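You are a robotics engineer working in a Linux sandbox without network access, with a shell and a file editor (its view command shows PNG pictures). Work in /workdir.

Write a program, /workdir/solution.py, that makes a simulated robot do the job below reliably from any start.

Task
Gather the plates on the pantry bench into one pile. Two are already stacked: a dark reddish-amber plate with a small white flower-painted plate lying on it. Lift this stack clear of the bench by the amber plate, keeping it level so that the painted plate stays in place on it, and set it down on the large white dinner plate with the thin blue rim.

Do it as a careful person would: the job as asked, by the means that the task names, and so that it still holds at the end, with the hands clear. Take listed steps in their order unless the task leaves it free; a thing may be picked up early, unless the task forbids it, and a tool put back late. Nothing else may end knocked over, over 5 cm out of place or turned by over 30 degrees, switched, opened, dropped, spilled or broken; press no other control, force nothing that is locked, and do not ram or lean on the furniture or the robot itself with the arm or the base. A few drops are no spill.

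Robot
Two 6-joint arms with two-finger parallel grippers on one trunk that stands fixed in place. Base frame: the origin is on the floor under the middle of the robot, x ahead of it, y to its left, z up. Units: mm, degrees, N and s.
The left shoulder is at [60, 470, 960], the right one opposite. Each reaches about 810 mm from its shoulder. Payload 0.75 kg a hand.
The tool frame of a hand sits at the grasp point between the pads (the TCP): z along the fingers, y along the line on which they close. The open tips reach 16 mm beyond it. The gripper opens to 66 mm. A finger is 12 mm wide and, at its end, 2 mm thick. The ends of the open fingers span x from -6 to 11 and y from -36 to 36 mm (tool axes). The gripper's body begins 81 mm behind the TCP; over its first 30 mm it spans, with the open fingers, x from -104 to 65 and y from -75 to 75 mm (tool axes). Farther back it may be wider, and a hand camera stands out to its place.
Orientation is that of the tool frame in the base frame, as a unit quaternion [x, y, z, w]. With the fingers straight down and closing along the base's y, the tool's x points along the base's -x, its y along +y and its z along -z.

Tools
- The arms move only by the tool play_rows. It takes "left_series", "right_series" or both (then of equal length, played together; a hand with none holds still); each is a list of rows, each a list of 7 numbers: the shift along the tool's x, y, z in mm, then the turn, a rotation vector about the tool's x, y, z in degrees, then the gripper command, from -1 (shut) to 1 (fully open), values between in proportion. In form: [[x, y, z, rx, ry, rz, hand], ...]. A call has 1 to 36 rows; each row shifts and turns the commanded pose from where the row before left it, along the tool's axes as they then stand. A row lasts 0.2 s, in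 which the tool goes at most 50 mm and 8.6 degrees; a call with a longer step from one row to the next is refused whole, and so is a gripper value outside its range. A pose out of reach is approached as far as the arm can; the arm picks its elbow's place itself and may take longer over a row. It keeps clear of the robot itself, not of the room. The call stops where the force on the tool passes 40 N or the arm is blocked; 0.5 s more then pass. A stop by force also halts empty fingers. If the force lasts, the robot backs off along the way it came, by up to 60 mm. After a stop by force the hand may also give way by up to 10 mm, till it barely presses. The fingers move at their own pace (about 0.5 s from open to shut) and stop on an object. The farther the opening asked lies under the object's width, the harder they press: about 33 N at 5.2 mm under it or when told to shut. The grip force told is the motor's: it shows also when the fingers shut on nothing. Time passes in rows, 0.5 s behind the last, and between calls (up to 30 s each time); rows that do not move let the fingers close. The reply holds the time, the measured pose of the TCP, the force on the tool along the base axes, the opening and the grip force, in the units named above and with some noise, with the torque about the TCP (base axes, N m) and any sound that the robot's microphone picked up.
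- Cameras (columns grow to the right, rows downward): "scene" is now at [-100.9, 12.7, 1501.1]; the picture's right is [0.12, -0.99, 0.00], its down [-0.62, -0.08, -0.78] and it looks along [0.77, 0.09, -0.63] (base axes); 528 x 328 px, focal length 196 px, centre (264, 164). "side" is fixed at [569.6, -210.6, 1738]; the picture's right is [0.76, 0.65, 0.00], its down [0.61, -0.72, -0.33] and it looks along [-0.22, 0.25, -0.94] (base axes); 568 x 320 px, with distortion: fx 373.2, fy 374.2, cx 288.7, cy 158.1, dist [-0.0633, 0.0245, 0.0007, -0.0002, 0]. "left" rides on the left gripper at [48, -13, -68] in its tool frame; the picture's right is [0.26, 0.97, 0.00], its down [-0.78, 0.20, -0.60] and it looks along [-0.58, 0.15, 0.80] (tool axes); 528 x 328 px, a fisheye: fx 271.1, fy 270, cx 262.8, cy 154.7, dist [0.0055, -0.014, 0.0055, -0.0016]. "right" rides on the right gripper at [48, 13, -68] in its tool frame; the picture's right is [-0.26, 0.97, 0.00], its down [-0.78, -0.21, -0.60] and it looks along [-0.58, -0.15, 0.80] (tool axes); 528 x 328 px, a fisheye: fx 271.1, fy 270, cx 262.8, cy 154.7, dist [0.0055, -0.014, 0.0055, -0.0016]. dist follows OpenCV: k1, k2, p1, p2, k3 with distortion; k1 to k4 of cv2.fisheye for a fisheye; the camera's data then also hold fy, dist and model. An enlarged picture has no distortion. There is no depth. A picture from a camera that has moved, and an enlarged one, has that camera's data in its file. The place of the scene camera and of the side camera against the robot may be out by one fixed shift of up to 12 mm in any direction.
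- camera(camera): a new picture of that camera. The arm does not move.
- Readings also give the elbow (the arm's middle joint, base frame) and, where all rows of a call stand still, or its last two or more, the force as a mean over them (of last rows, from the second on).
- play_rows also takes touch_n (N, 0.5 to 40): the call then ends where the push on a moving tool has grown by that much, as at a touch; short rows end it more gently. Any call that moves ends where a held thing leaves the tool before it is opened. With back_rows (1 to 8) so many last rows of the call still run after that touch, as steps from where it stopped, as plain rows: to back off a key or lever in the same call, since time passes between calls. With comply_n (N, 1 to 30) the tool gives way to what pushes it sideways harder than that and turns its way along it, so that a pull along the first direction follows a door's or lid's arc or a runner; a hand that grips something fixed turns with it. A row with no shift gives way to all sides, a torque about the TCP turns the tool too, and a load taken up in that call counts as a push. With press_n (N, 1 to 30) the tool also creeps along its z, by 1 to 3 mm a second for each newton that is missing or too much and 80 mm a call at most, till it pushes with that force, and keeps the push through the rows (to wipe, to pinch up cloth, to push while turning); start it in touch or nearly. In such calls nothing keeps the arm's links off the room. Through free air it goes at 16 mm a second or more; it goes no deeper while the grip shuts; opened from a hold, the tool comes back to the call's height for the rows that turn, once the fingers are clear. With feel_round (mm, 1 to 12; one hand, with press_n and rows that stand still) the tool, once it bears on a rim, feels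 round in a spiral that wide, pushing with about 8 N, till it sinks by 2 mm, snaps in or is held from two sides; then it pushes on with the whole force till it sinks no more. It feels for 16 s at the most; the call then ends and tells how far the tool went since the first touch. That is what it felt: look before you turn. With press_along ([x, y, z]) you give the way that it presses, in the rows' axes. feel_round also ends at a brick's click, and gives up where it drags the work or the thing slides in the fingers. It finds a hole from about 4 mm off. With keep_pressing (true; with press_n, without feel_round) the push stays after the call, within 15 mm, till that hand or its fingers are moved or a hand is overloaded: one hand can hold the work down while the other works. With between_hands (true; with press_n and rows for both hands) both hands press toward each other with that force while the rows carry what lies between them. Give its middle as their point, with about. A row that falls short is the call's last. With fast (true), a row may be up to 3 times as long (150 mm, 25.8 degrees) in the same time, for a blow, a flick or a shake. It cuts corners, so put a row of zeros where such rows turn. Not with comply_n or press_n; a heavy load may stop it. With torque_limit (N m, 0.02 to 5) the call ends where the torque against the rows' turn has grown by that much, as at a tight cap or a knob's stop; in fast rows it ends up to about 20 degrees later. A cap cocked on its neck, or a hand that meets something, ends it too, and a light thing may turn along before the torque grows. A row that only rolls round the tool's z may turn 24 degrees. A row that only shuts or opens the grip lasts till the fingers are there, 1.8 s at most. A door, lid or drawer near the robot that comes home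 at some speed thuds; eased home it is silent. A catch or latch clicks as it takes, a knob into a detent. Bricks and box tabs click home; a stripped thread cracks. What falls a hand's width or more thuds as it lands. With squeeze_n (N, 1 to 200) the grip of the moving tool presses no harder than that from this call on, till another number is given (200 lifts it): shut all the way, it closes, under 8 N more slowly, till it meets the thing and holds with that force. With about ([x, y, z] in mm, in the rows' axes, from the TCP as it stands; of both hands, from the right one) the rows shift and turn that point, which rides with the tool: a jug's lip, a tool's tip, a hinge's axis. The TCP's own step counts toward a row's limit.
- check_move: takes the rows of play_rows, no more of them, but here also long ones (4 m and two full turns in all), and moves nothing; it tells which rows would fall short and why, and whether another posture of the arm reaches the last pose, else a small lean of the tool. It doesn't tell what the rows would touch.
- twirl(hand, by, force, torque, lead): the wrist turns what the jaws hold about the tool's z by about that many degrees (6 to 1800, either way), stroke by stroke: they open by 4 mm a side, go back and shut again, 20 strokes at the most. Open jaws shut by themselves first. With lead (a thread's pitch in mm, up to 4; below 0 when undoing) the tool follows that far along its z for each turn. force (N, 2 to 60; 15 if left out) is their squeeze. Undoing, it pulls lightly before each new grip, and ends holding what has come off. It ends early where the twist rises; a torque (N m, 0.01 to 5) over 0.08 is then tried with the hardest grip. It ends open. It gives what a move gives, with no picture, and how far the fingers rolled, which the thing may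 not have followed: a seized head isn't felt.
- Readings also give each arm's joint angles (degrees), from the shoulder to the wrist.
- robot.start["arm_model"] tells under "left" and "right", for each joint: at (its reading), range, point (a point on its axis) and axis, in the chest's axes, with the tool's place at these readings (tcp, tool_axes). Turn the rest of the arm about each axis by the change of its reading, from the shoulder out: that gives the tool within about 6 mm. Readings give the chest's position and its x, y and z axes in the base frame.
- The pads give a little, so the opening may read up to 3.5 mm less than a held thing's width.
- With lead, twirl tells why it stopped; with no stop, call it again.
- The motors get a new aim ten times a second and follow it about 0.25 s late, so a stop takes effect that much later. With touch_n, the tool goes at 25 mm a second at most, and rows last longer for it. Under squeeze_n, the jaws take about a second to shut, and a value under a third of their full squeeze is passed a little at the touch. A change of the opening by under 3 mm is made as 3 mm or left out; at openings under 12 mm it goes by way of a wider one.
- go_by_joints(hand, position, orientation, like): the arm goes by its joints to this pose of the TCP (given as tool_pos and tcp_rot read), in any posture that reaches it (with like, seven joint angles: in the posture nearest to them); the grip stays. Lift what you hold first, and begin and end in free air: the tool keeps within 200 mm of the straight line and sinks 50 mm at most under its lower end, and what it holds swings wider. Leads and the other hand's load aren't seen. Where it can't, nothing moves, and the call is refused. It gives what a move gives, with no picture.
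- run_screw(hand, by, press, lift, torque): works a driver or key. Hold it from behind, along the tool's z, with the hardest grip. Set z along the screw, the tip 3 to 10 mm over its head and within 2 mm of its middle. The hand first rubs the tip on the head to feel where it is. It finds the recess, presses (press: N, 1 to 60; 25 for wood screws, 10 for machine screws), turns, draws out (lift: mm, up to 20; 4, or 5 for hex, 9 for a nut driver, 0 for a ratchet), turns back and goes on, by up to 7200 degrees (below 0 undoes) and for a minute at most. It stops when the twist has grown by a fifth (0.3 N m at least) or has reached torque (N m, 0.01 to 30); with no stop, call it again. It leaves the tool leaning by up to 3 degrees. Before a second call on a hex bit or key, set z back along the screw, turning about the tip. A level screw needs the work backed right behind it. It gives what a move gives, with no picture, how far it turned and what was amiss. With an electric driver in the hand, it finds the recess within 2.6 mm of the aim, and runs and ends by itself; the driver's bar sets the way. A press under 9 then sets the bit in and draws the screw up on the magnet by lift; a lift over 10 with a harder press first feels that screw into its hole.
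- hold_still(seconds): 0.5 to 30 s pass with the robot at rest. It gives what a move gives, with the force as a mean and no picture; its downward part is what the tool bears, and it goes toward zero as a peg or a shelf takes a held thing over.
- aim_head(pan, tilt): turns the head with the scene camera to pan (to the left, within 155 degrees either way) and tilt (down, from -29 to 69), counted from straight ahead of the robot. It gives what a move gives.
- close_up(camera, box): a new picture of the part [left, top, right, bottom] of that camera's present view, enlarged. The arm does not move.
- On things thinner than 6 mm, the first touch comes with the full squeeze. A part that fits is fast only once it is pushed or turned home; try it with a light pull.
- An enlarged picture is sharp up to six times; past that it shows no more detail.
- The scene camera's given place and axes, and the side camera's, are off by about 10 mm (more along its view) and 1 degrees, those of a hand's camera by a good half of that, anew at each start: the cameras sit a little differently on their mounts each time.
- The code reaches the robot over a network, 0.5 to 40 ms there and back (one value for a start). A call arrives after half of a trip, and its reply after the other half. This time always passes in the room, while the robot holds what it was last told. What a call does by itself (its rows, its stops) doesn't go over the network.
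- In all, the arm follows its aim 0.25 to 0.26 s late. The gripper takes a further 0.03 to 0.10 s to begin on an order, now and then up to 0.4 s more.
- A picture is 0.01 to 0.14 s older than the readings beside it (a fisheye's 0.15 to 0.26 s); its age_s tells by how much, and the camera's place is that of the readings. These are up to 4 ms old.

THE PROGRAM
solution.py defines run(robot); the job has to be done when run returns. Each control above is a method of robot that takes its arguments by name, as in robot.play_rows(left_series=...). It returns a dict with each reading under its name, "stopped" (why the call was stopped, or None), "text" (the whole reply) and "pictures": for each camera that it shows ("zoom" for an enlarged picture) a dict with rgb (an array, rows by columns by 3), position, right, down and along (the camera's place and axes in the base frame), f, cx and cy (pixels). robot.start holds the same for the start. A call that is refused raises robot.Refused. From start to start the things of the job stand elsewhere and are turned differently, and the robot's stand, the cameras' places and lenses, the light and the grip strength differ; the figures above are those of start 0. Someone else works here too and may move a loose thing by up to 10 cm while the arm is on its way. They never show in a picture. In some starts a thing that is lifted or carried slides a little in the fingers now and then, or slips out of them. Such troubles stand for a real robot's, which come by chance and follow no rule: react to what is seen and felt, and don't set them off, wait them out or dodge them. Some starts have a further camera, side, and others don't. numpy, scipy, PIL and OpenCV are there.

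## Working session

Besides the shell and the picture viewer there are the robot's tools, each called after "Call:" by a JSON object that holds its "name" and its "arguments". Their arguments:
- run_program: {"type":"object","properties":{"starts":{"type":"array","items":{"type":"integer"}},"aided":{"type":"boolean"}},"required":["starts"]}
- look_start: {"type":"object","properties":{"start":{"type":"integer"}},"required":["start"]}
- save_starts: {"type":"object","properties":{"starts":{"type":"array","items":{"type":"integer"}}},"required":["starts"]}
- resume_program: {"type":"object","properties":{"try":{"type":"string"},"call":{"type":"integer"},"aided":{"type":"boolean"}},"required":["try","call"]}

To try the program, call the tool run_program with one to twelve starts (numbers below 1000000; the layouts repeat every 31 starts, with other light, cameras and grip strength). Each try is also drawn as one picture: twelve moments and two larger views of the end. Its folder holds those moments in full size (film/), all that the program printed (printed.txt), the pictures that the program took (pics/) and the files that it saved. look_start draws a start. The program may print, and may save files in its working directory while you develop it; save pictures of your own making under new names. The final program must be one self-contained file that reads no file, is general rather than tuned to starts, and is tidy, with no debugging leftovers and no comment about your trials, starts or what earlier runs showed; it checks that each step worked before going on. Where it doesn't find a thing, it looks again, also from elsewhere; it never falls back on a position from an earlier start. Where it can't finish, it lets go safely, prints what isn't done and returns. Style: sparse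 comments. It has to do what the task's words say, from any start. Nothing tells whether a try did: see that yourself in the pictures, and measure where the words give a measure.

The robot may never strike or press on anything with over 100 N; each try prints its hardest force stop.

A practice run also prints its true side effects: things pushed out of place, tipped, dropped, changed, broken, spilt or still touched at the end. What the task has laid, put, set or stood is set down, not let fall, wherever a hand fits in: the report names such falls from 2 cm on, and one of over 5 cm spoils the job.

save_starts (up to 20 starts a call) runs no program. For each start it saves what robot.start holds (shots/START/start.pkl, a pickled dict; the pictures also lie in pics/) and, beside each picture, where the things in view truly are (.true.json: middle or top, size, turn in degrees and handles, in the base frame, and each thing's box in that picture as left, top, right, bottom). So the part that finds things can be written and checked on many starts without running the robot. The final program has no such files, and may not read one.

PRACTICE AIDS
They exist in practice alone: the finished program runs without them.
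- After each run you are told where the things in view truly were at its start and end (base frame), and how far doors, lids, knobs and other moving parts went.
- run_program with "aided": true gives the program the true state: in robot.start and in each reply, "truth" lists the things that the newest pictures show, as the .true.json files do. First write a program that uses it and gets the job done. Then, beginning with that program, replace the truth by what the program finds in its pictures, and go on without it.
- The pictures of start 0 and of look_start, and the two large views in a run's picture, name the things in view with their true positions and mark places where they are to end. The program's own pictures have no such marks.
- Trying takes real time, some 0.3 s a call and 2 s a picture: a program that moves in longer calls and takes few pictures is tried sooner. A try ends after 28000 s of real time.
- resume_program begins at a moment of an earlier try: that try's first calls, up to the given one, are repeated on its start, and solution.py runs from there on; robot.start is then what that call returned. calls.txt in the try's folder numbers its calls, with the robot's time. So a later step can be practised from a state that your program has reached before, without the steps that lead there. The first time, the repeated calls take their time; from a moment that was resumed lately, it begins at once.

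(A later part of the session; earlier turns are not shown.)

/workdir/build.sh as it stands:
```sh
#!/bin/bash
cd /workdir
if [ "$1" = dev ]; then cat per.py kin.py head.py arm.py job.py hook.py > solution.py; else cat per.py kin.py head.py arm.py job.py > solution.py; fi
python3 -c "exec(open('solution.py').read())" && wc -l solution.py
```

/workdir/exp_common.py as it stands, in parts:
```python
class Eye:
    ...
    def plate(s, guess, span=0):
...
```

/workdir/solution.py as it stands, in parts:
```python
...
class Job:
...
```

Call:
{"name": "run_program", "arguments": {"starts": [137,208,275,346,419,503,571,660,742,829], "aided": true}}

```text
start 137: the program ran to its end; ended at 129 s after 101 calls; force stops 0; side effects: none; picture: runs/017_start137/film.png
truly, at the start (base frame, mm): amber dessert plate middle [527.0, -90.0, 891.0], turned 90.0 degrees; dinner plate middle [440.0, 183.0, 892.0], turned 122.0 degrees; painted plate middle [527.0, -90.0, 891.0], turned 90.0 degrees; clay wine jug middle [400.0, 431.0, 945.0], turned -90.0 degrees; coffee mill crank middle [593.0, -350.0, 1022.0], turned to 0.0 degrees (shut 0.0, open 360.0); beaker of coffee beans middle [547.0, -400.0, 923.0], turned -90.0 degrees; burger press ram middle [730.0, 150.0, 1045.0], slid to 0.0 (shut 0.0, open 85.0); meat mincer crank middle [593.0, 500.0, 1022.0], turned to 0.0 degrees (shut 0.0, open 360.0)
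truly, at the end (base frame, mm): amber dessert plate middle [440.0, 181.0, 896.0], turned 110.0 degrees; dinner plate middle [440.0, 183.0, 892.0], turned 122.0 degrees; clay wine jug middle [400.0, 431.0, 945.0], turned -90.0 degrees; lid middle [400.0, -650.0, 1004.0], turned -90.0 degrees; screw jar of lentils middle [400.0, -650.0, 944.0], turned -90.0 degrees; coffee mill crank middle [593.0, -350.0, 1022.0], turned to 0.0 degrees (shut 0.0, open 360.0); meat mincer crank middle [593.0, 500.0, 1022.0], turned to 0.0 degrees (shut 0.0, open 360.0); steel oil can middle [400.0, 683.0, 943.0], turned -90.0 degrees; beaker of coffee beans middle [547.0, -400.0, 923.0], turned -90.0 degrees; wine cask tap middle [60.0, 675.0, 912.0], turned to 0.0 degrees (shut 0.0, open 90.0); painted plate middle [443.0, 182.0, 896.0], turned 111.0 degrees; lid middle [400.0, -800.0, 1004.0], turned -90.0 degrees
truly, parts that move: coffee mill crank turns from 0 (shut) to 360 (open) degrees: 0 at the start, 0 to 0 on the way, 0 at the end; burger press ram slides from 0 (shut) to 85 (open) mm: 0 at the start, 0 to 0 on the way, 0 at the end; meat mincer crank turns from 0 (shut) to 360 (open) degrees: 0 at the start, 0 to 0 on the way, 0 at the end; wine cask tap turns from 0 (shut) to 90 (open) degrees: 0 at the start, 0 to 0 on the way, 0 at the end; burger press lever turns from 0 (shut) to 100 (open) degrees: 0 at the start, 0 to 0 on the way, 0 at the end
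The stack lies on the dinner plate.
{'tilt': 6, 'calls': 101, 'top': 915.0, 't': 127.9, 'seen_tilt': 5.9}

start 208: the program ran to its end; ended at 128 s after 103 calls; force stops 0; side effects: none; picture: runs/017_start208/film.png
truly, at the start (base frame, mm): amber dessert plate middle [400.0, -186.0, 891.0], turned 90.0 degrees; dinner plate middle [416.0, 167.0, 892.0], turned -8.0 degrees; painted plate middle [400.0, -186.0, 891.0], turned 90.0 degrees; clay wine jug middle [400.0, 481.0, 945.0], turned -90.0 degrees; coffee mill crank middle [593.0, -300.0, 1022.0], turned to 0.0 degrees (shut 0.0, open 360.0); burger press ram middle [730.0, 200.0, 1045.0], slid to 0.0 (shut 0.0, open 85.0)
truly, at the end (base frame, mm): amber dessert plate middle [418.0, 168.0, 896.0], turned 120.0 degrees; dinner plate middle [416.0, 167.0, 892.0], turned -8.0 degrees; lid middle [400.0, -600.0, 1004.0], turned -90.0 degrees; clay wine jug middle [400.0, 481.0, 945.0], turned -90.0 degrees; beaker of coffee beans middle [420.0, -496.0, 923.0], turned -90.0 degrees; screw jar of lentils middle [400.0, -600.0, 944.0], turned -90.0 degrees; meat mincer crank middle [593.0, 550.0, 1022.0], turned to 0.0 degrees (shut 0.0, open 360.0); coffee mill crank middle [593.0, -300.0, 1022.0], turned to 0.0 degrees (shut 0.0, open 360.0); lid middle [400.0, -750.0, 1004.0], turned -90.0 degrees; painted plate middle [420.0, 167.0, 896.0], turned 119.0 degrees; screw jar of chickpeas middle [400.0, -750.0, 944.0], turned -90.0 degrees; steel oil can middle [400.0, 733.0, 943.0], turned -90.0 degrees
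truly, parts that move: coffee mill crank turns from 0 (shut) to 360 (open) degrees: 0 at the start, 0 to 0 on the way, 0 at the end; burger press ram slides from 0 (shut) to 85 (open) mm: 0 at the start, 0 to 0 on the way, 0 at the end; meat mincer crank turns from 0 (shut) to 360 (open) degrees: 0 at the start, 0 to 0 on the way, 0 at the end
The stack lies on the dinner plate.
{'tilt': 8, 'calls': 103, 'top': 917.0, 't': 126.2, 'seen_tilt': 6.4}

start 275: the program ran to its end; ended at 117 s after 92 calls; force stops 0; side effects: none; picture: runs/017_start275/film.png
truly, at the start (base frame, mm): amber dessert plate middle [400.0, 55.0, 891.0], turned 90.0 degrees; dinner plate middle [473.0, 321.0, 892.0], turned 85.0 degrees; lid middle [400.0, -550.0, 1004.0], turned -90.0 degrees; screw jar of lentils middle [400.0, -550.0, 944.0], turned -90.0 degrees; lid middle [400.0, -700.0, 1004.0], turned -90.0 degrees; beaker of coffee beans middle [420.0, -255.0, 923.0], turned -90.0 degrees; screw jar of chickpeas middle [400.0, -700.0, 944.0], turned -90.0 degrees; coffee mill crank middle [593.0, -250.0, 1022.0], turned to 0.0 degrees (shut 0.0, open 360.0); painted plate middle [400.0, 55.0, 891.0], turned 90.0 degrees; clay wine jug middle [400.0, 531.0, 945.0], turned -90.0 degrees; scale needle middle [664.0, -700.0, 985.0], turned to 0.0 degrees (shut -20.0, open 320.0); lid middle [400.0, -850.0, 1004.0], turned -90.0 degrees; screw jar of rice middle [400.0, -850.0, 944.0], turned -90.0 degrees; scale pan middle [730.0, -700.0, 1132.0], slid to 0.0 (shut -1.0, open 21.0); burger press ram middle [730.0, 250.0, 1045.0], slid to 0.0 (shut 0.0, open 85.0); meat mincer crank middle [593.0, 600.0, 1022.0], turned to 0.0 degrees (shut 0.0, open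 360.0)
truly, at the end (base frame, mm): amber dessert plate middle [473.0, 323.0, 896.0], turned 101.0 degrees; dinner plate middle [473.0, 321.0, 892.0], turned 85.0 degrees; lid middle [400.0, -550.0, 1004.0], turned -90.0 degrees; clay wine jug middle [400.0, 531.0, 945.0], turned -90.0 degrees; screw jar of lentils middle [400.0, -550.0, 944.0], turned -90.0 degrees; lid middle [400.0, -700.0, 1004.0], turned -90.0 degrees; beaker of coffee beans middle [420.0, -255.0, 923.0], turned -90.0 degrees; painted plate middle [476.0, 323.0, 896.0], turned 100.0 degrees; screw jar of chickpeas middle [400.0, -700.0, 944.0], turned -90.0 degrees; meat mincer crank middle [593.0, 600.0, 1022.0], turned to 0.0 degrees (shut 0.0, open 360.0); coffee mill crank middle [593.0, -250.0, 1022.0], turned to 0.0 degrees (shut 0.0, open 360.0); steel oil can middle [400.0, 783.0, 943.0], turned -90.0 degrees
truly, parts that move: coffee mill crank turns from 0 (shut) to 360 (open) degrees: 0 at the start, 0 to 0 on the way, 0 at the end; scale needle turns from -20 (shut) to 320 (open) degrees: 0 at the start, 0 to 0 on the way, 0 at the end; scale pan slides from -1 (shut) to 21 (open) mm: 0 at the start, 0 to 0 on the way, 0 at the end; burger press ram slides from 0 (shut) to 85 (open) mm: 0 at the start, 0 to 0 on the way, 0 at the end; meat mincer crank turns from 0 (shut) to 360 (open) degrees: 0 at the start, 0 to 0 on the way, 0 at the end
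The stack lies on the dinner plate.
{'tilt': 9, 'calls': 92, 'top': 917.0, 't': 116.0, 'seen_tilt': 9.0}

start 346: the program ran to its end; ended at 127 s after 98 calls; force stops 0; side effects: none; picture: runs/017_start346/film.png
truly, at the start (base frame, mm): amber dessert plate middle [480.0, -40.0, 891.0], turned 90.0 degrees; dinner plate middle [387.0, 232.0, 892.0], turned -164.0 degrees; painted plate middle [480.0, -40.0, 891.0], turned 90.0 degrees; clay wine jug middle [400.0, 481.0, 945.0], turned -90.0 degrees; burger press ram middle [730.0, 200.0, 1045.0], slid to 0.0 (shut 0.0, open 85.0); beaker of coffee beans middle [500.0, -350.0, 923.0], turned -90.0 degrees; coffee mill crank middle [593.0, -300.0, 1022.0], turned to 0.0 degrees (shut 0.0, open 360.0); meat mincer crank middle [593.0, 550.0, 1022.0], turned to 0.0 degrees (shut 0.0, open 360.0)
truly, at the end (base frame, mm): amber dessert plate middle [387.0, 232.0, 896.0], turned 88.0 degrees; dinner plate middle [387.0, 232.0, 892.0], turned -164.0 degrees; clay wine jug middle [400.0, 481.0, 945.0], turned -90.0 degrees; lid middle [400.0, -600.0, 1004.0], turned -90.0 degrees; screw jar of lentils middle [400.0, -600.0, 944.0], turned -90.0 degrees; beaker of coffee beans middle [500.0, -350.0, 923.0], turned -90.0 degrees; painted plate middle [388.0, 232.0, 896.0], turned 88.0 degrees; meat mincer crank middle [593.0, 550.0, 1022.0], turned to 0.0 degrees (shut 0.0, open 360.0); coffee mill crank middle [593.0, -300.0, 1022.0], turned to 0.0 degrees (shut 0.0, open 360.0); lid middle [400.0, -750.0, 1004.0], turned -90.0 degrees; steel oil can middle [400.0, 733.0, 943.0], turned -90.0 degrees; screw jar of chickpeas middle [400.0, -750.0, 944.0], turned -90.0 degrees
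truly, parts that move: burger press ram slides from 0 (shut) to 85 (open) mm: 0 at the start, 0 to 0 on the way, 0 at the end; coffee mill crank turns from 0 (shut) to 360 (open) degrees: 0 at the start, 0 to 0 on the way, 0 at the end; meat mincer crank turns from 0 (shut) to 360 (open) degrees: 0 at the start, 0 to 0 on the way, 0 at the end; wine cask tap turns from 0 (shut) to 90 (open) degrees: 0 at the start, 0 to 0 on the way, 0 at the end
The stack lies on the dinner plate.
{'tilt': 7, 'calls': 98, 'top': 918.0, 't': 125.1, 'seen_tilt': 6.2}

start 419: the program ran to its end; ended at 125 s after 98 calls; force stops 0; side effects: none; picture: runs/017_start419/film.png
truly, at the start (base frame, mm): amber dessert plate middle [522.0, 10.0, 891.0], turned 90.0 degrees; dinner plate middle [444.0, 251.0, 892.0], turned 176.0 degrees; lid middle [400.0, -700.0, 1004.0], turned -90.0 degrees; lid middle [400.0, -550.0, 1004.0], turned -90.0 degrees; screw jar of chickpeas middle [400.0, -700.0, 944.0], turned -90.0 degrees; screw jar of lentils middle [400.0, -550.0, 944.0], turned -90.0 degrees; lid middle [400.0, -850.0, 1004.0], turned -90.0 degrees; screw jar of rice middle [400.0, -850.0, 944.0], turned -90.0 degrees; scale needle middle [664.0, -700.0, 985.0], turned to 0.0 degrees (shut -20.0, open 320.0); clay wine jug middle [400.0, 531.0, 945.0], turned -90.0 degrees; scale pan middle [730.0, -700.0, 1132.0], slid to 0.0 (shut -1.0, open 21.0); beaker of coffee beans middle [542.0, -300.0, 923.0], turned -90.0 degrees; painted plate middle [522.0, 10.0, 891.0], turned 90.0 degrees; burger press ram middle [730.0, 250.0, 1045.0], slid to 0.0 (shut 0.0, open 85.0); meat mincer crank middle [593.0, 600.0, 1022.0], turned to 0.0 degrees (shut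 0.0, open 360.0); coffee mill crank middle [593.0, -250.0, 1022.0], turned to 0.0 degrees (shut 0.0, open 360.0)
truly, at the end (base frame, mm): amber dessert plate middle [445.0, 250.0, 896.0], turned 87.0 degrees; dinner plate middle [444.0, 251.0, 892.0], turned 176.0 degrees; lid middle [400.0, -550.0, 1004.0], turned -90.0 degrees; clay wine jug middle [400.0, 531.0, 945.0], turned -90.0 degrees; screw jar of lentils middle [400.0, -550.0, 944.0], turned -90.0 degrees; lid middle [400.0, -700.0, 1004.0], turned -90.0 degrees; painted plate middle [447.0, 250.0, 896.0], turned 87.0 degrees; screw jar of chickpeas middle [400.0, -700.0, 944.0], turned -90.0 degrees; meat mincer crank middle [593.0, 600.0, 1022.0], turned to 0.0 degrees (shut 0.0, open 360.0); beaker of coffee beans middle [542.0, -300.0, 923.0], turned -90.0 degrees; coffee mill crank middle [593.0, -250.0, 1022.0], turned to 0.0 degrees (shut 0.0, open 360.0)
truly, parts that move: scale needle turns from -20 (shut) to 320 (open) degrees: 0 at the start, 0 to 0 on the way, 0 at the end; scale pan slides from -1 (shut) to 21 (open) mm: 0 at the start, 0 to 0 on the way, 0 at the end; burger press ram slides from 0 (shut) to 85 (open) mm: 0 at the start, 0 to 0 on the way, 0 at the end; meat mincer crank turns from 0 (shut) to 360 (open) degrees: 0 at the start, 0 to 0 on the way, 0 at the end; coffee mill crank turns from 0 (shut) to 360 (open) degrees: 0 at the start, 0 to 0 on the way, 0 at the end
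The stack lies on the dinner plate.
{'tilt': 6, 'calls': 98, 'top': 919.0, 't': 123.4, 'seen_tilt': 5.8}

start 503: the program ran to its end; ended at 114 s after 92 calls; force stops 0; side effects: none; picture: runs/017_start503/film.png
truly, at the start (base frame, mm): amber dessert plate middle [354.0, -40.0, 891.0], turned 90.0 degrees; dinner plate middle [399.0, 253.0, 892.0], turned -18.0 degrees; painted plate middle [354.0, -40.0, 891.0], turned 90.0 degrees; clay wine jug middle [400.0, 481.0, 945.0], turned -90.0 degrees; beaker of coffee beans middle [374.0, -350.0, 923.0], turned -90.0 degrees; burger press ram middle [730.0, 200.0, 1045.0], slid to 0.0 (shut 0.0, open 85.0); meat mincer crank middle [593.0, 550.0, 1022.0], turned to 0.0 degrees (shut 0.0, open 360.0); coffee mill crank middle [593.0, -300.0, 1022.0], turned to 0.0 degrees (shut 0.0, open 360.0)
truly, at the end (base frame, mm): amber dessert plate middle [402.0, 251.0, 896.0], turned 101.0 degrees; dinner plate middle [399.0, 253.0, 892.0], turned -18.0 degrees; lid middle [400.0, -600.0, 1004.0], turned -90.0 degrees; clay wine jug middle [400.0, 481.0, 945.0], turned -90.0 degrees; beaker of coffee beans middle [374.0, -350.0, 923.0], turned -90.0 degrees; screw jar of lentils middle [400.0, -600.0, 944.0], turned -90.0 degrees; painted plate middle [401.0, 250.0, 896.0], turned 101.0 degrees; lid middle [400.0, -750.0, 1004.0], turned -90.0 degrees; coffee mill crank middle [593.0, -300.0, 1022.0], turned to 0.0 degrees (shut 0.0, open 360.0); meat mincer crank middle [593.0, 550.0, 1022.0], turned to 0.0 degrees (shut 0.0, open 360.0); screw jar of chickpeas middle [400.0, -750.0, 944.0], turned -90.0 degrees; steel oil can middle [400.0, 733.0, 943.0], turned -90.0 degrees
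truly, parts that move: burger press ram slides from 0 (shut) to 85 (open) mm: 0 at the start, 0 to 0 on the way, 0 at the end; meat mincer crank turns from 0 (shut) to 360 (open) degrees: 0 at the start, 0 to 0 on the way, 0 at the end; coffee mill crank turns from 0 (shut) to 360 (open) degrees: 0 at the start, 0 to 0 on the way, 0 at the end; wine cask tap turns from 0 (shut) to 90 (open) degrees: 0 at the start, 0 to 0 on the way, 0 at the end
The stack lies on the dinner plate.
{'tilt': 7, 'calls': 92, 'top': 917.0, 't': 112.8, 'seen_tilt': 5.6}

start 571: the program ran to its end; ended at 126 s after 98 calls; force stops 0; side effects: none; picture: runs/017_start571/film.png
truly, at the start (base frame, mm): amber dessert plate middle [527.0, -90.0, 891.0], turned 90.0 degrees; dinner plate middle [440.0, 183.0, 892.0], turned 122.0 degrees; lid middle [400.0, -650.0, 1004.0], turned -90.0 degrees; lid middle [400.0, -800.0, 1004.0], turned -90.0 degrees; screw jar of lentils middle [400.0, -650.0, 944.0], turned -90.0 degrees; screw jar of chickpeas middle [400.0, -800.0, 944.0], turned -90.0 degrees; lid middle [400.0, -950.0, 1004.0], turned -90.0 degrees; screw jar of rice middle [400.0, -950.0, 944.0], turned -90.0 degrees; clay wine jug middle [400.0, 432.0, 945.0], turned -90.0 degrees; scale needle middle [664.0, -800.0, 985.0], turned to 0.0 degrees (shut -20.0, open 320.0); painted plate middle [527.0, -90.0, 891.0], turned 90.0 degrees; beaker of coffee beans middle [547.0, -400.0, 923.0], turned -90.0 degrees; scale pan middle [730.0, -800.0, 1132.0], slid to 0.0 (shut -1.0, open 21.0); coffee mill crank middle [593.0, -350.0, 1022.0], turned to 0.0 degrees (shut 0.0, open 360.0); burger press ram middle [730.0, 150.0, 1045.0], slid to 0.0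 (shut 0.0, open 85.0); meat mincer crank middle [593.0, 500.0, 1022.0], turned to 0.0 degrees (shut 0.0, open 360.0)
truly, at the end (base frame, mm): amber dessert plate middle [441.0, 183.0, 896.0], turned 101.0 degrees; dinner plate middle [440.0, 183.0, 892.0], turned 122.0 degrees; clay wine jug middle [400.0, 432.0, 945.0], turned -90.0 degrees; lid middle [400.0, -650.0, 1004.0], turned -90.0 degrees; screw jar of lentils middle [400.0, -650.0, 944.0], turned -90.0 degrees; meat mincer crank middle [593.0, 500.0, 1022.0], turned to 0.0 degrees (shut 0.0, open 360.0); coffee mill crank middle [593.0, -350.0, 1022.0], turned to 0.0 degrees (shut 0.0, open 360.0); beaker of coffee beans middle [547.0, -400.0, 923.0], turned -90.0 degrees; steel oil can middle [400.0, 684.0, 943.0], turned -90.0 degrees; painted plate middle [441.0, 183.0, 896.0], turned 101.0 degrees; lid middle [400.0, -800.0, 1004.0], turned -90.0 degrees; wine cask tap middle [60.0, 675.0, 912.0], turned to 0.0 degrees (shut 0.0, open 90.0)
truly, parts that move: scale needle turns from -20 (shut) to 320 (open) degrees: 0 at the start, 0 to 0 on the way, 0 at the end; scale pan slides from -1 (shut) to 21 (open) mm: 0 at the start, 0 to 0 on the way, 0 at the end; coffee mill crank turns from 0 (shut) to 360 (open) degrees: 0 at the start, 0 to 0 on the way, 0 at the end; burger press ram slides from 0 (shut) to 85 (open) mm: 0 at the start, 0 to 0 on the way, 0 at the end; meat mincer crank turns from 0 (shut) to 360 (open) degrees: 0 at the start, 0 to 0 on the way, 0 at the end; wine cask tap turns from 0 (shut) to 90 (open) degrees: 0 at the start, 0 to 0 on the way, 0 at the end
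The stack lies on the dinner plate.
{'tilt': 7, 'calls': 98, 'top': 917.0, 't': 124.3, 'seen_tilt': 6.5}

start 660: the program ran to its end; ended at 137 s after 110 calls; force stops 0; side effects: none; picture: runs/017_start660/film.png
truly, at the start (base frame, mm): amber dessert plate middle [447.0, -90.0, 891.0], turned 90.0 degrees; dinner plate middle [422.0, 140.0, 892.0], turned -2.0 degrees; painted plate middle [447.0, -90.0, 891.0], turned 90.0 degrees; beaker of coffee beans middle [467.0, -400.0, 923.0], turned -90.0 degrees; coffee mill crank middle [593.0, -350.0, 1022.0], turned to 0.0 degrees (shut 0.0, open 360.0); clay wine jug middle [400.0, 431.0, 945.0], turned -90.0 degrees
truly, at the end (base frame, mm): amber dessert plate middle [424.0, 138.0, 896.0], turned 101.0 degrees; dinner plate middle [422.0, 140.0, 892.0], turned -2.0 degrees; clay wine jug middle [400.0, 431.0, 945.0], turned -90.0 degrees; lid middle [400.0, -650.0, 1004.0], turned -90.0 degrees; beaker of coffee beans middle [467.0, -400.0, 923.0], turned -90.0 degrees; screw jar of lentils middle [400.0, -650.0, 944.0], turned -90.0 degrees; meat mincer crank middle [593.0, 500.0, 1022.0], turned to 0.0 degrees (shut 0.0, open 360.0); coffee mill crank middle [593.0, -350.0, 1022.0], turned to 0.0 degrees (shut 0.0, open 360.0); steel oil can middle [400.0, 683.0, 943.0], turned -90.0 degrees; wine cask tap middle [60.0, 675.0, 912.0], turned to 0.0 degrees (shut 0.0, open 90.0); lid middle [400.0, -800.0, 1004.0], turned -90.0 degrees; painted plate middle [424.0, 138.0, 896.0], turned 101.0 degrees
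truly, parts that move: coffee mill crank turns from 0 (shut) to 360 (open) degrees: 0 at the start, 0 to 0 on the way, 0 at the end; meat mincer crank turns from 0 (shut) to 360 (open) degrees: 0 at the start, 0 to 0 on the way, 0 at the end; wine cask tap turns from 0 (shut) to 90 (open) degrees: 0 at the start, 0 to 0 on the way, 0 at the end; burger press ram slides from 0 (shut) to 85 (open) mm: 0 at the start, 0 to 0 on the way, 0 at the end
The stack lies on the dinner plate.
{'tilt': 7, 'calls': 110, 'top': 921.0, 't': 136.0, 'seen_tilt': 6.4}

start 742: the program ran to its end; ended at 125 s after 101 calls; force stops 0; side effects: none; picture: runs/017_start742/film.png
truly, at the start (base frame, mm): amber dessert plate middle [400.0, -172.0, 891.0], turned 90.0 degrees; dinner plate middle [457.0, 198.0, 892.0], turned -93.0 degrees; painted plate middle [400.0, -172.0, 891.0], turned 90.0 degrees; coffee mill crank middle [593.0, -300.0, 1022.0], turned to 0.0 degrees (shut 0.0, open 360.0); clay wine jug middle [400.0, 481.0, 945.0], turned -90.0 degrees; burger press ram middle [730.0, 200.0, 1045.0], slid to 0.0 (shut 0.0, open 85.0); beaker of coffee beans middle [420.0, -482.0, 923.0], turned -90.0 degrees
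truly, at the end (base frame, mm): amber dessert plate middle [458.0, 197.0, 896.0], turned 113.0 degrees; dinner plate middle [457.0, 198.0, 892.0], turned -93.0 degrees; clay wine jug middle [400.0, 481.0, 945.0], turned -90.0 degrees; lid middle [400.0, -600.0, 1004.0], turned -90.0 degrees; beaker of coffee beans middle [420.0, -482.0, 923.0], turned -90.0 degrees; screw jar of lentils middle [400.0, -600.0, 944.0], turned -90.0 degrees; meat mincer crank middle [593.0, 550.0, 1022.0], turned to 0.0 degrees (shut 0.0, open 360.0); lid middle [400.0, -750.0, 1004.0], turned -90.0 degrees; coffee mill crank middle [593.0, -300.0, 1022.0], turned to 0.0 degrees (shut 0.0, open 360.0); steel oil can middle [400.0, 733.0, 943.0], turned -90.0 degrees; painted plate middle [458.0, 197.0, 896.0], turned 113.0 degrees; screw jar of chickpeas middle [400.0, -750.0, 944.0], turned -90.0 degrees; wine cask tap middle [60.0, 725.0, 912.0], turned to 0.0 degrees (shut 0.0, open 90.0)
truly, parts that move: coffee mill crank turns from 0 (shut) to 360 (open) degrees: 0 at the start, 0 to 0 on the way, 0 at the end; burger press ram slides from 0 (shut) to 85 (open) mm: 0 at the start, 0 to 0 on the way, 0 at the end; meat mincer crank turns from 0 (shut) to 360 (open) degrees: 0 at the start, 0 to 0 on the way, 0 at the end; wine cask tap turns from 0 (shut) to 90 (open) degrees: 0 at the start, 0 to 0 on the way, 0 at the end
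The stack lies on the dinner plate.
{'tilt': 8, 'calls': 101, 'top': 920.0, 't': 123.8, 'seen_tilt': 6.5}

start 829: the program ran to its end; ended at 131 s after 99 calls; force stops 0; side effects: none; picture: runs/017_start829/film.png
truly, at the start (base frame, mm): amber dessert plate middle [400.0, -169.0, 891.0], turned 90.0 degrees; dinner plate middle [477.0, 87.0, 892.0], turned 11.0 degrees; painted plate middle [400.0, -169.0, 891.0], turned 90.0 degrees; coffee mill crank middle [593.0, -350.0, 1022.0], turned to 0.0 degrees (shut 0.0, open 360.0); beaker of coffee beans middle [420.0, -479.0, 923.0], turned -90.0 degrees; clay wine jug middle [400.0, 431.0, 945.0], turned -90.0 degrees
truly, at the end (base frame, mm): amber dessert plate middle [479.0, 87.0, 896.0], turned 100.0 degrees; dinner plate middle [475.0, 86.0, 892.0], turned 12.0 degrees; clay wine jug middle [400.0, 431.0, 945.0], turned -90.0 degrees; beaker of coffee beans middle [420.0, -479.0, 923.0], turned -90.0 degrees; lid middle [400.0, -650.0, 1004.0], turned -90.0 degrees; screw jar of lentils middle [400.0, -650.0, 944.0], turned -90.0 degrees; meat mincer crank middle [593.0, 500.0, 1022.0], turned to 0.0 degrees (shut 0.0, open 360.0); coffee mill crank middle [593.0, -350.0, 1022.0], turned to 0.0 degrees (shut 0.0, open 360.0); steel oil can middle [400.0, 683.0, 943.0], turned -90.0 degrees; lid middle [400.0, -800.0, 1004.0], turned -90.0 degrees
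truly, parts that move: coffee mill crank turns from 0 (shut) to 360 (open) degrees: 0 at the start, 0 to 0 on the way, 0 at the end; meat mincer crank turns from 0 (shut) to 360 (open) degrees: 0 at the start, 0 to 0 on the way, 0 at the end; burger press ram slides from 0 (shut) to 85 (open) mm: 0 at the start, 0 to 0 on the way, 0 at the end; burger press lever turns from 0 (shut) to 100 (open) degrees: 0 at the start, 0 to 0 on the way, 0 at the end
The stack lies on the dinner plate.
{'tilt': 11, 'calls': 99, 'top': 920.0, 't': 129.2, 'seen_tilt': 10.1}
```

```bash
cd /workdir && ./build.sh dev && cat >> solution.py <<'E'
_dl = Job.deliver
def _dl2(j):
    j.edge = 100.; return _dl(j)
Job.deliver = _dl2
E
```

```text
995 solution.py
```

Call:
{"name": "run_program", "arguments": {"starts": [0,54,27], "aided": true}}

```text
start 0: the program ran to its end; ended at 129 s after 103 calls; force stops 0; side effects: none; picture: runs/018_start0/film.png
truly, at the start (base frame, mm): amber dessert plate middle [450.0, -114.0, 891.0], turned 90.0 degrees; dinner plate middle [542.0, 164.0, 892.0], turned 133.0 degrees; painted plate middle [450.0, -114.0, 891.0], turned 90.0 degrees; clay wine jug middle [450.0, 482.0, 945.0], turned -90.0 degrees; beaker of coffee beans middle [470.0, -424.0, 923.0], turned -90.0 degrees; coffee mill crank middle [643.0, -300.0, 1022.0], turned to 0.0 degrees (shut 0.0, open 360.0)
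truly, at the end (base frame, mm): amber dessert plate middle [544.0, 159.0, 896.0], turned 103.0 degrees; dinner plate middle [542.0, 164.0, 892.0], turned 132.0 degrees; lid middle [450.0, -600.0, 1004.0], turned -90.0 degrees; clay wine jug middle [450.0, 482.0, 945.0], turned -90.0 degrees; beaker of coffee beans middle [470.0, -424.0, 923.0], turned -90.0 degrees; screw jar of lentils middle [450.0, -600.0, 944.0], turned -90.0 degrees; lid middle [450.0, -750.0, 1004.0], turned -90.0 degrees; wine cask tap middle [110.0, 725.0, 912.0], turned to 0.0 degrees (shut 0.0, open 90.0); coffee mill crank middle [643.0, -300.0, 1022.0], turned to 0.0 degrees (shut 0.0, open 360.0); screw jar of chickpeas middle [450.0, -750.0, 944.0], turned -90.0 degrees; meat mincer crank middle [643.0, 550.0, 1022.0], turned to 0.0 degrees (shut 0.0, open 360.0); steel oil can middle [450.0, 734.0, 943.0], turned -90.0 degrees
truly, parts that move: coffee mill crank turns from 0 (shut) to 360 (open) degrees: 0 at the start, 0 to 0 on the way, 0 at the end; meat mincer crank turns from 0 (shut) to 360 (open) degrees: 0 at the start, 0 to 0 on the way, 0 at the end; wine cask tap turns from 0 (shut) to 90 (open) degrees: 0 at the start, 0 to 0 on the way, 0 at the end; burger press ram slides from 0 (shut) to 85 (open) mm: 0 at the start, 0 to 0 on the way, 0 at the end; burger press lever turns from 0 (shut) to 100 (open) degrees: 0 at the start, 0 to 0 on the way, 0 at the end
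The stack lies on the dinner plate.
{'tilt': 11, 'calls': 103, 'top': 931.0, 't': 127.5, 'seen_tilt': 9.5}

start 54: the program ran to its end; ended at 136 s after 106 calls; force stops 0; side effects: none; picture: runs/018_start54/film.png
truly, at the start (base frame, mm): amber dessert plate middle [400.0, -169.0, 891.0], turned 90.0 degrees; dinner plate middle [477.0, 87.0, 892.0], turned 11.0 degrees; painted plate middle [400.0, -169.0, 891.0], turned 90.0 degrees; coffee mill crank middle [593.0, -350.0, 1022.0], turned to 0.0 degrees (shut 0.0, open 360.0); beaker of coffee beans middle [420.0, -479.0, 923.0], turned -90.0 degrees; clay wine jug middle [400.0, 431.0, 945.0], turned -90.0 degrees
truly, at the end (base frame, mm): amber dessert plate middle [482.0, 86.0, 896.0], turned 90.0 degrees; dinner plate middle [477.0, 85.0, 892.0], turned 9.0 degrees; clay wine jug middle [400.0, 431.0, 945.0], turned -90.0 degrees; beaker of coffee beans middle [420.0, -479.0, 923.0], turned -90.0 degrees; lid middle [400.0, -650.0, 1004.0], turned -90.0 degrees; screw jar of lentils middle [400.0, -650.0, 944.0], turned -90.0 degrees; coffee mill crank middle [593.0, -350.0, 1022.0], turned to 0.0 degrees (shut 0.0, open 360.0); meat mincer crank middle [593.0, 500.0, 1022.0], turned to 0.0 degrees (shut 0.0, open 360.0); steel oil can middle [400.0, 683.0, 943.0], turned -90.0 degrees; lid middle [400.0, -800.0, 1004.0], turned -90.0 degrees; screw jar of chickpeas middle [400.0, -800.0, 944.0], turned -90.0 degrees
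truly, parts that move: coffee mill crank turns from 0 (shut) to 360 (open) degrees: 0 at the start, 0 to 0 on the way, 0 at the end; meat mincer crank turns from 0 (shut) to 360 (open) degrees: 0 at the start, 0 to 0 on the way, 0 at the end; wine cask tap turns from 0 (shut) to 90 (open) degrees: 0 at the start, 0 to 0 on the way, 0 at the end; burger press ram slides from 0 (shut) to 85 (open) mm: 0 at the start, 0 to 0 on the way, 0 at the end; burger press lever turns from 0 (shut) to 100 (open) degrees: 0 at the start, 0 to 0 on the way, 0 at the end
The stack lies on the dinner plate.
{'tilt': 11, 'calls': 106, 'top': 932.0, 't': 134.5, 'seen_tilt': 9.3}

start 27: the program ran to its end; ended at 114 s after 91 calls; force stops 0; side effects: none; picture: runs/018_start27/film.png
truly, at the start (base frame, mm): amber dessert plate middle [400.0, 55.0, 891.0], turned 90.0 degrees; dinner plate middle [473.0, 321.0, 892.0], turned 85.0 degrees; painted plate middle [400.0, 55.0, 891.0], turned 90.0 degrees; clay wine jug middle [400.0, 531.0, 945.0], turned -90.0 degrees; beaker of coffee beans middle [420.0, -255.0, 923.0], turned -90.0 degrees; meat mincer crank middle [593.0, 600.0, 1022.0], turned to 0.0 degrees (shut 0.0, open 360.0); burger press ram middle [730.0, 250.0, 1045.0], slid to 0.0 (shut 0.0, open 85.0); coffee mill crank middle [593.0, -250.0, 1022.0], turned to 0.0 degrees (shut 0.0, open 360.0); burger press lever middle [760.0, 201.0, 1230.0], turned to 0.0 degrees (shut 0.0, open 100.0)
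truly, at the end (base frame, mm): amber dessert plate middle [472.0, 323.0, 896.0], turned 105.0 degrees; dinner plate middle [473.0, 321.0, 892.0], turned 85.0 degrees; lid middle [400.0, -550.0, 1004.0], turned -90.0 degrees; clay wine jug middle [400.0, 531.0, 945.0], turned -90.0 degrees; screw jar of lentils middle [400.0, -550.0, 944.0], turned -90.0 degrees; lid middle [400.0, -700.0, 1004.0], turned -90.0 degrees; beaker of coffee beans middle [420.0, -255.0, 923.0], turned -90.0 degrees; painted plate middle [472.0, 323.0, 896.0], turned 105.0 degrees; screw jar of chickpeas middle [400.0, -700.0, 944.0], turned -90.0 degrees; meat mincer crank middle [593.0, 600.0, 1022.0], turned to 0.0 degrees (shut 0.0, open 360.0); coffee mill crank middle [593.0, -250.0, 1022.0], turned to 0.0 degrees (shut 0.0, open 360.0)
truly, parts that move: meat mincer crank turns from 0 (shut) to 360 (open) degrees: 0 at the start, 0 to 0 on the way, 0 at the end; burger press ram slides from 0 (shut) to 85 (open) mm: 0 at the start, 0 to 0 on the way, 0 at the end; coffee mill crank turns from 0 (shut) to 360 (open) degrees: 0 at the start, 0 to 0 on the way, 0 at the end; burger press lever turns from 0 (shut) to 100 (open) degrees: 0 at the start, 0 to 0 on the way, 0 at the end
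The stack lies on the dinner plate.
{'tilt': 11, 'calls': 91, 'top': 931.0, 't': 112.0, 'seen_tilt': 10.0}
```

```bash
cd /workdir && python3 - <<'E'
s=open('per.py').read()
if not s.startswith('"""'):
    s='''"""Sets the amber plate, with the painted plate on it, into the dinner plate.

The head camera finds the plates by their circles, and a hand camera tells where the fingers truly are. The hand
comes in from the bench's front edge, pinches the amber rim between upright jaws and carries the stack level.
Lengths are in mm and angles in degrees.
"""
'''+s
    open('per.py','w').write(s)
E
./build.sh && awk 'length>120{print FILENAME": "FNR": "length}' solution.py; python3 -m pyflakes solution.py 2>&1 | head; python3 - <<'E'
import re,collections
s=open('/workdir/solution.py').read()
names=set(re.findall(r'def (\w+)',s))|set(re.findall(r'\b([A-Z][A-Z_]{2,})\b',s))|set(re.findall(r'self\.(\w+)',s))
print([n for n in names if len(re.findall(r'\b'+n+r'\b',s))<2])
E
grep -n -i -E 'truth|open\(|start [0-9]|trial|debug' solution.py
```

```text
933 solution.py
python3.13: No module named pyflakes
['MORPH_BLACKHAT', 'run']
```

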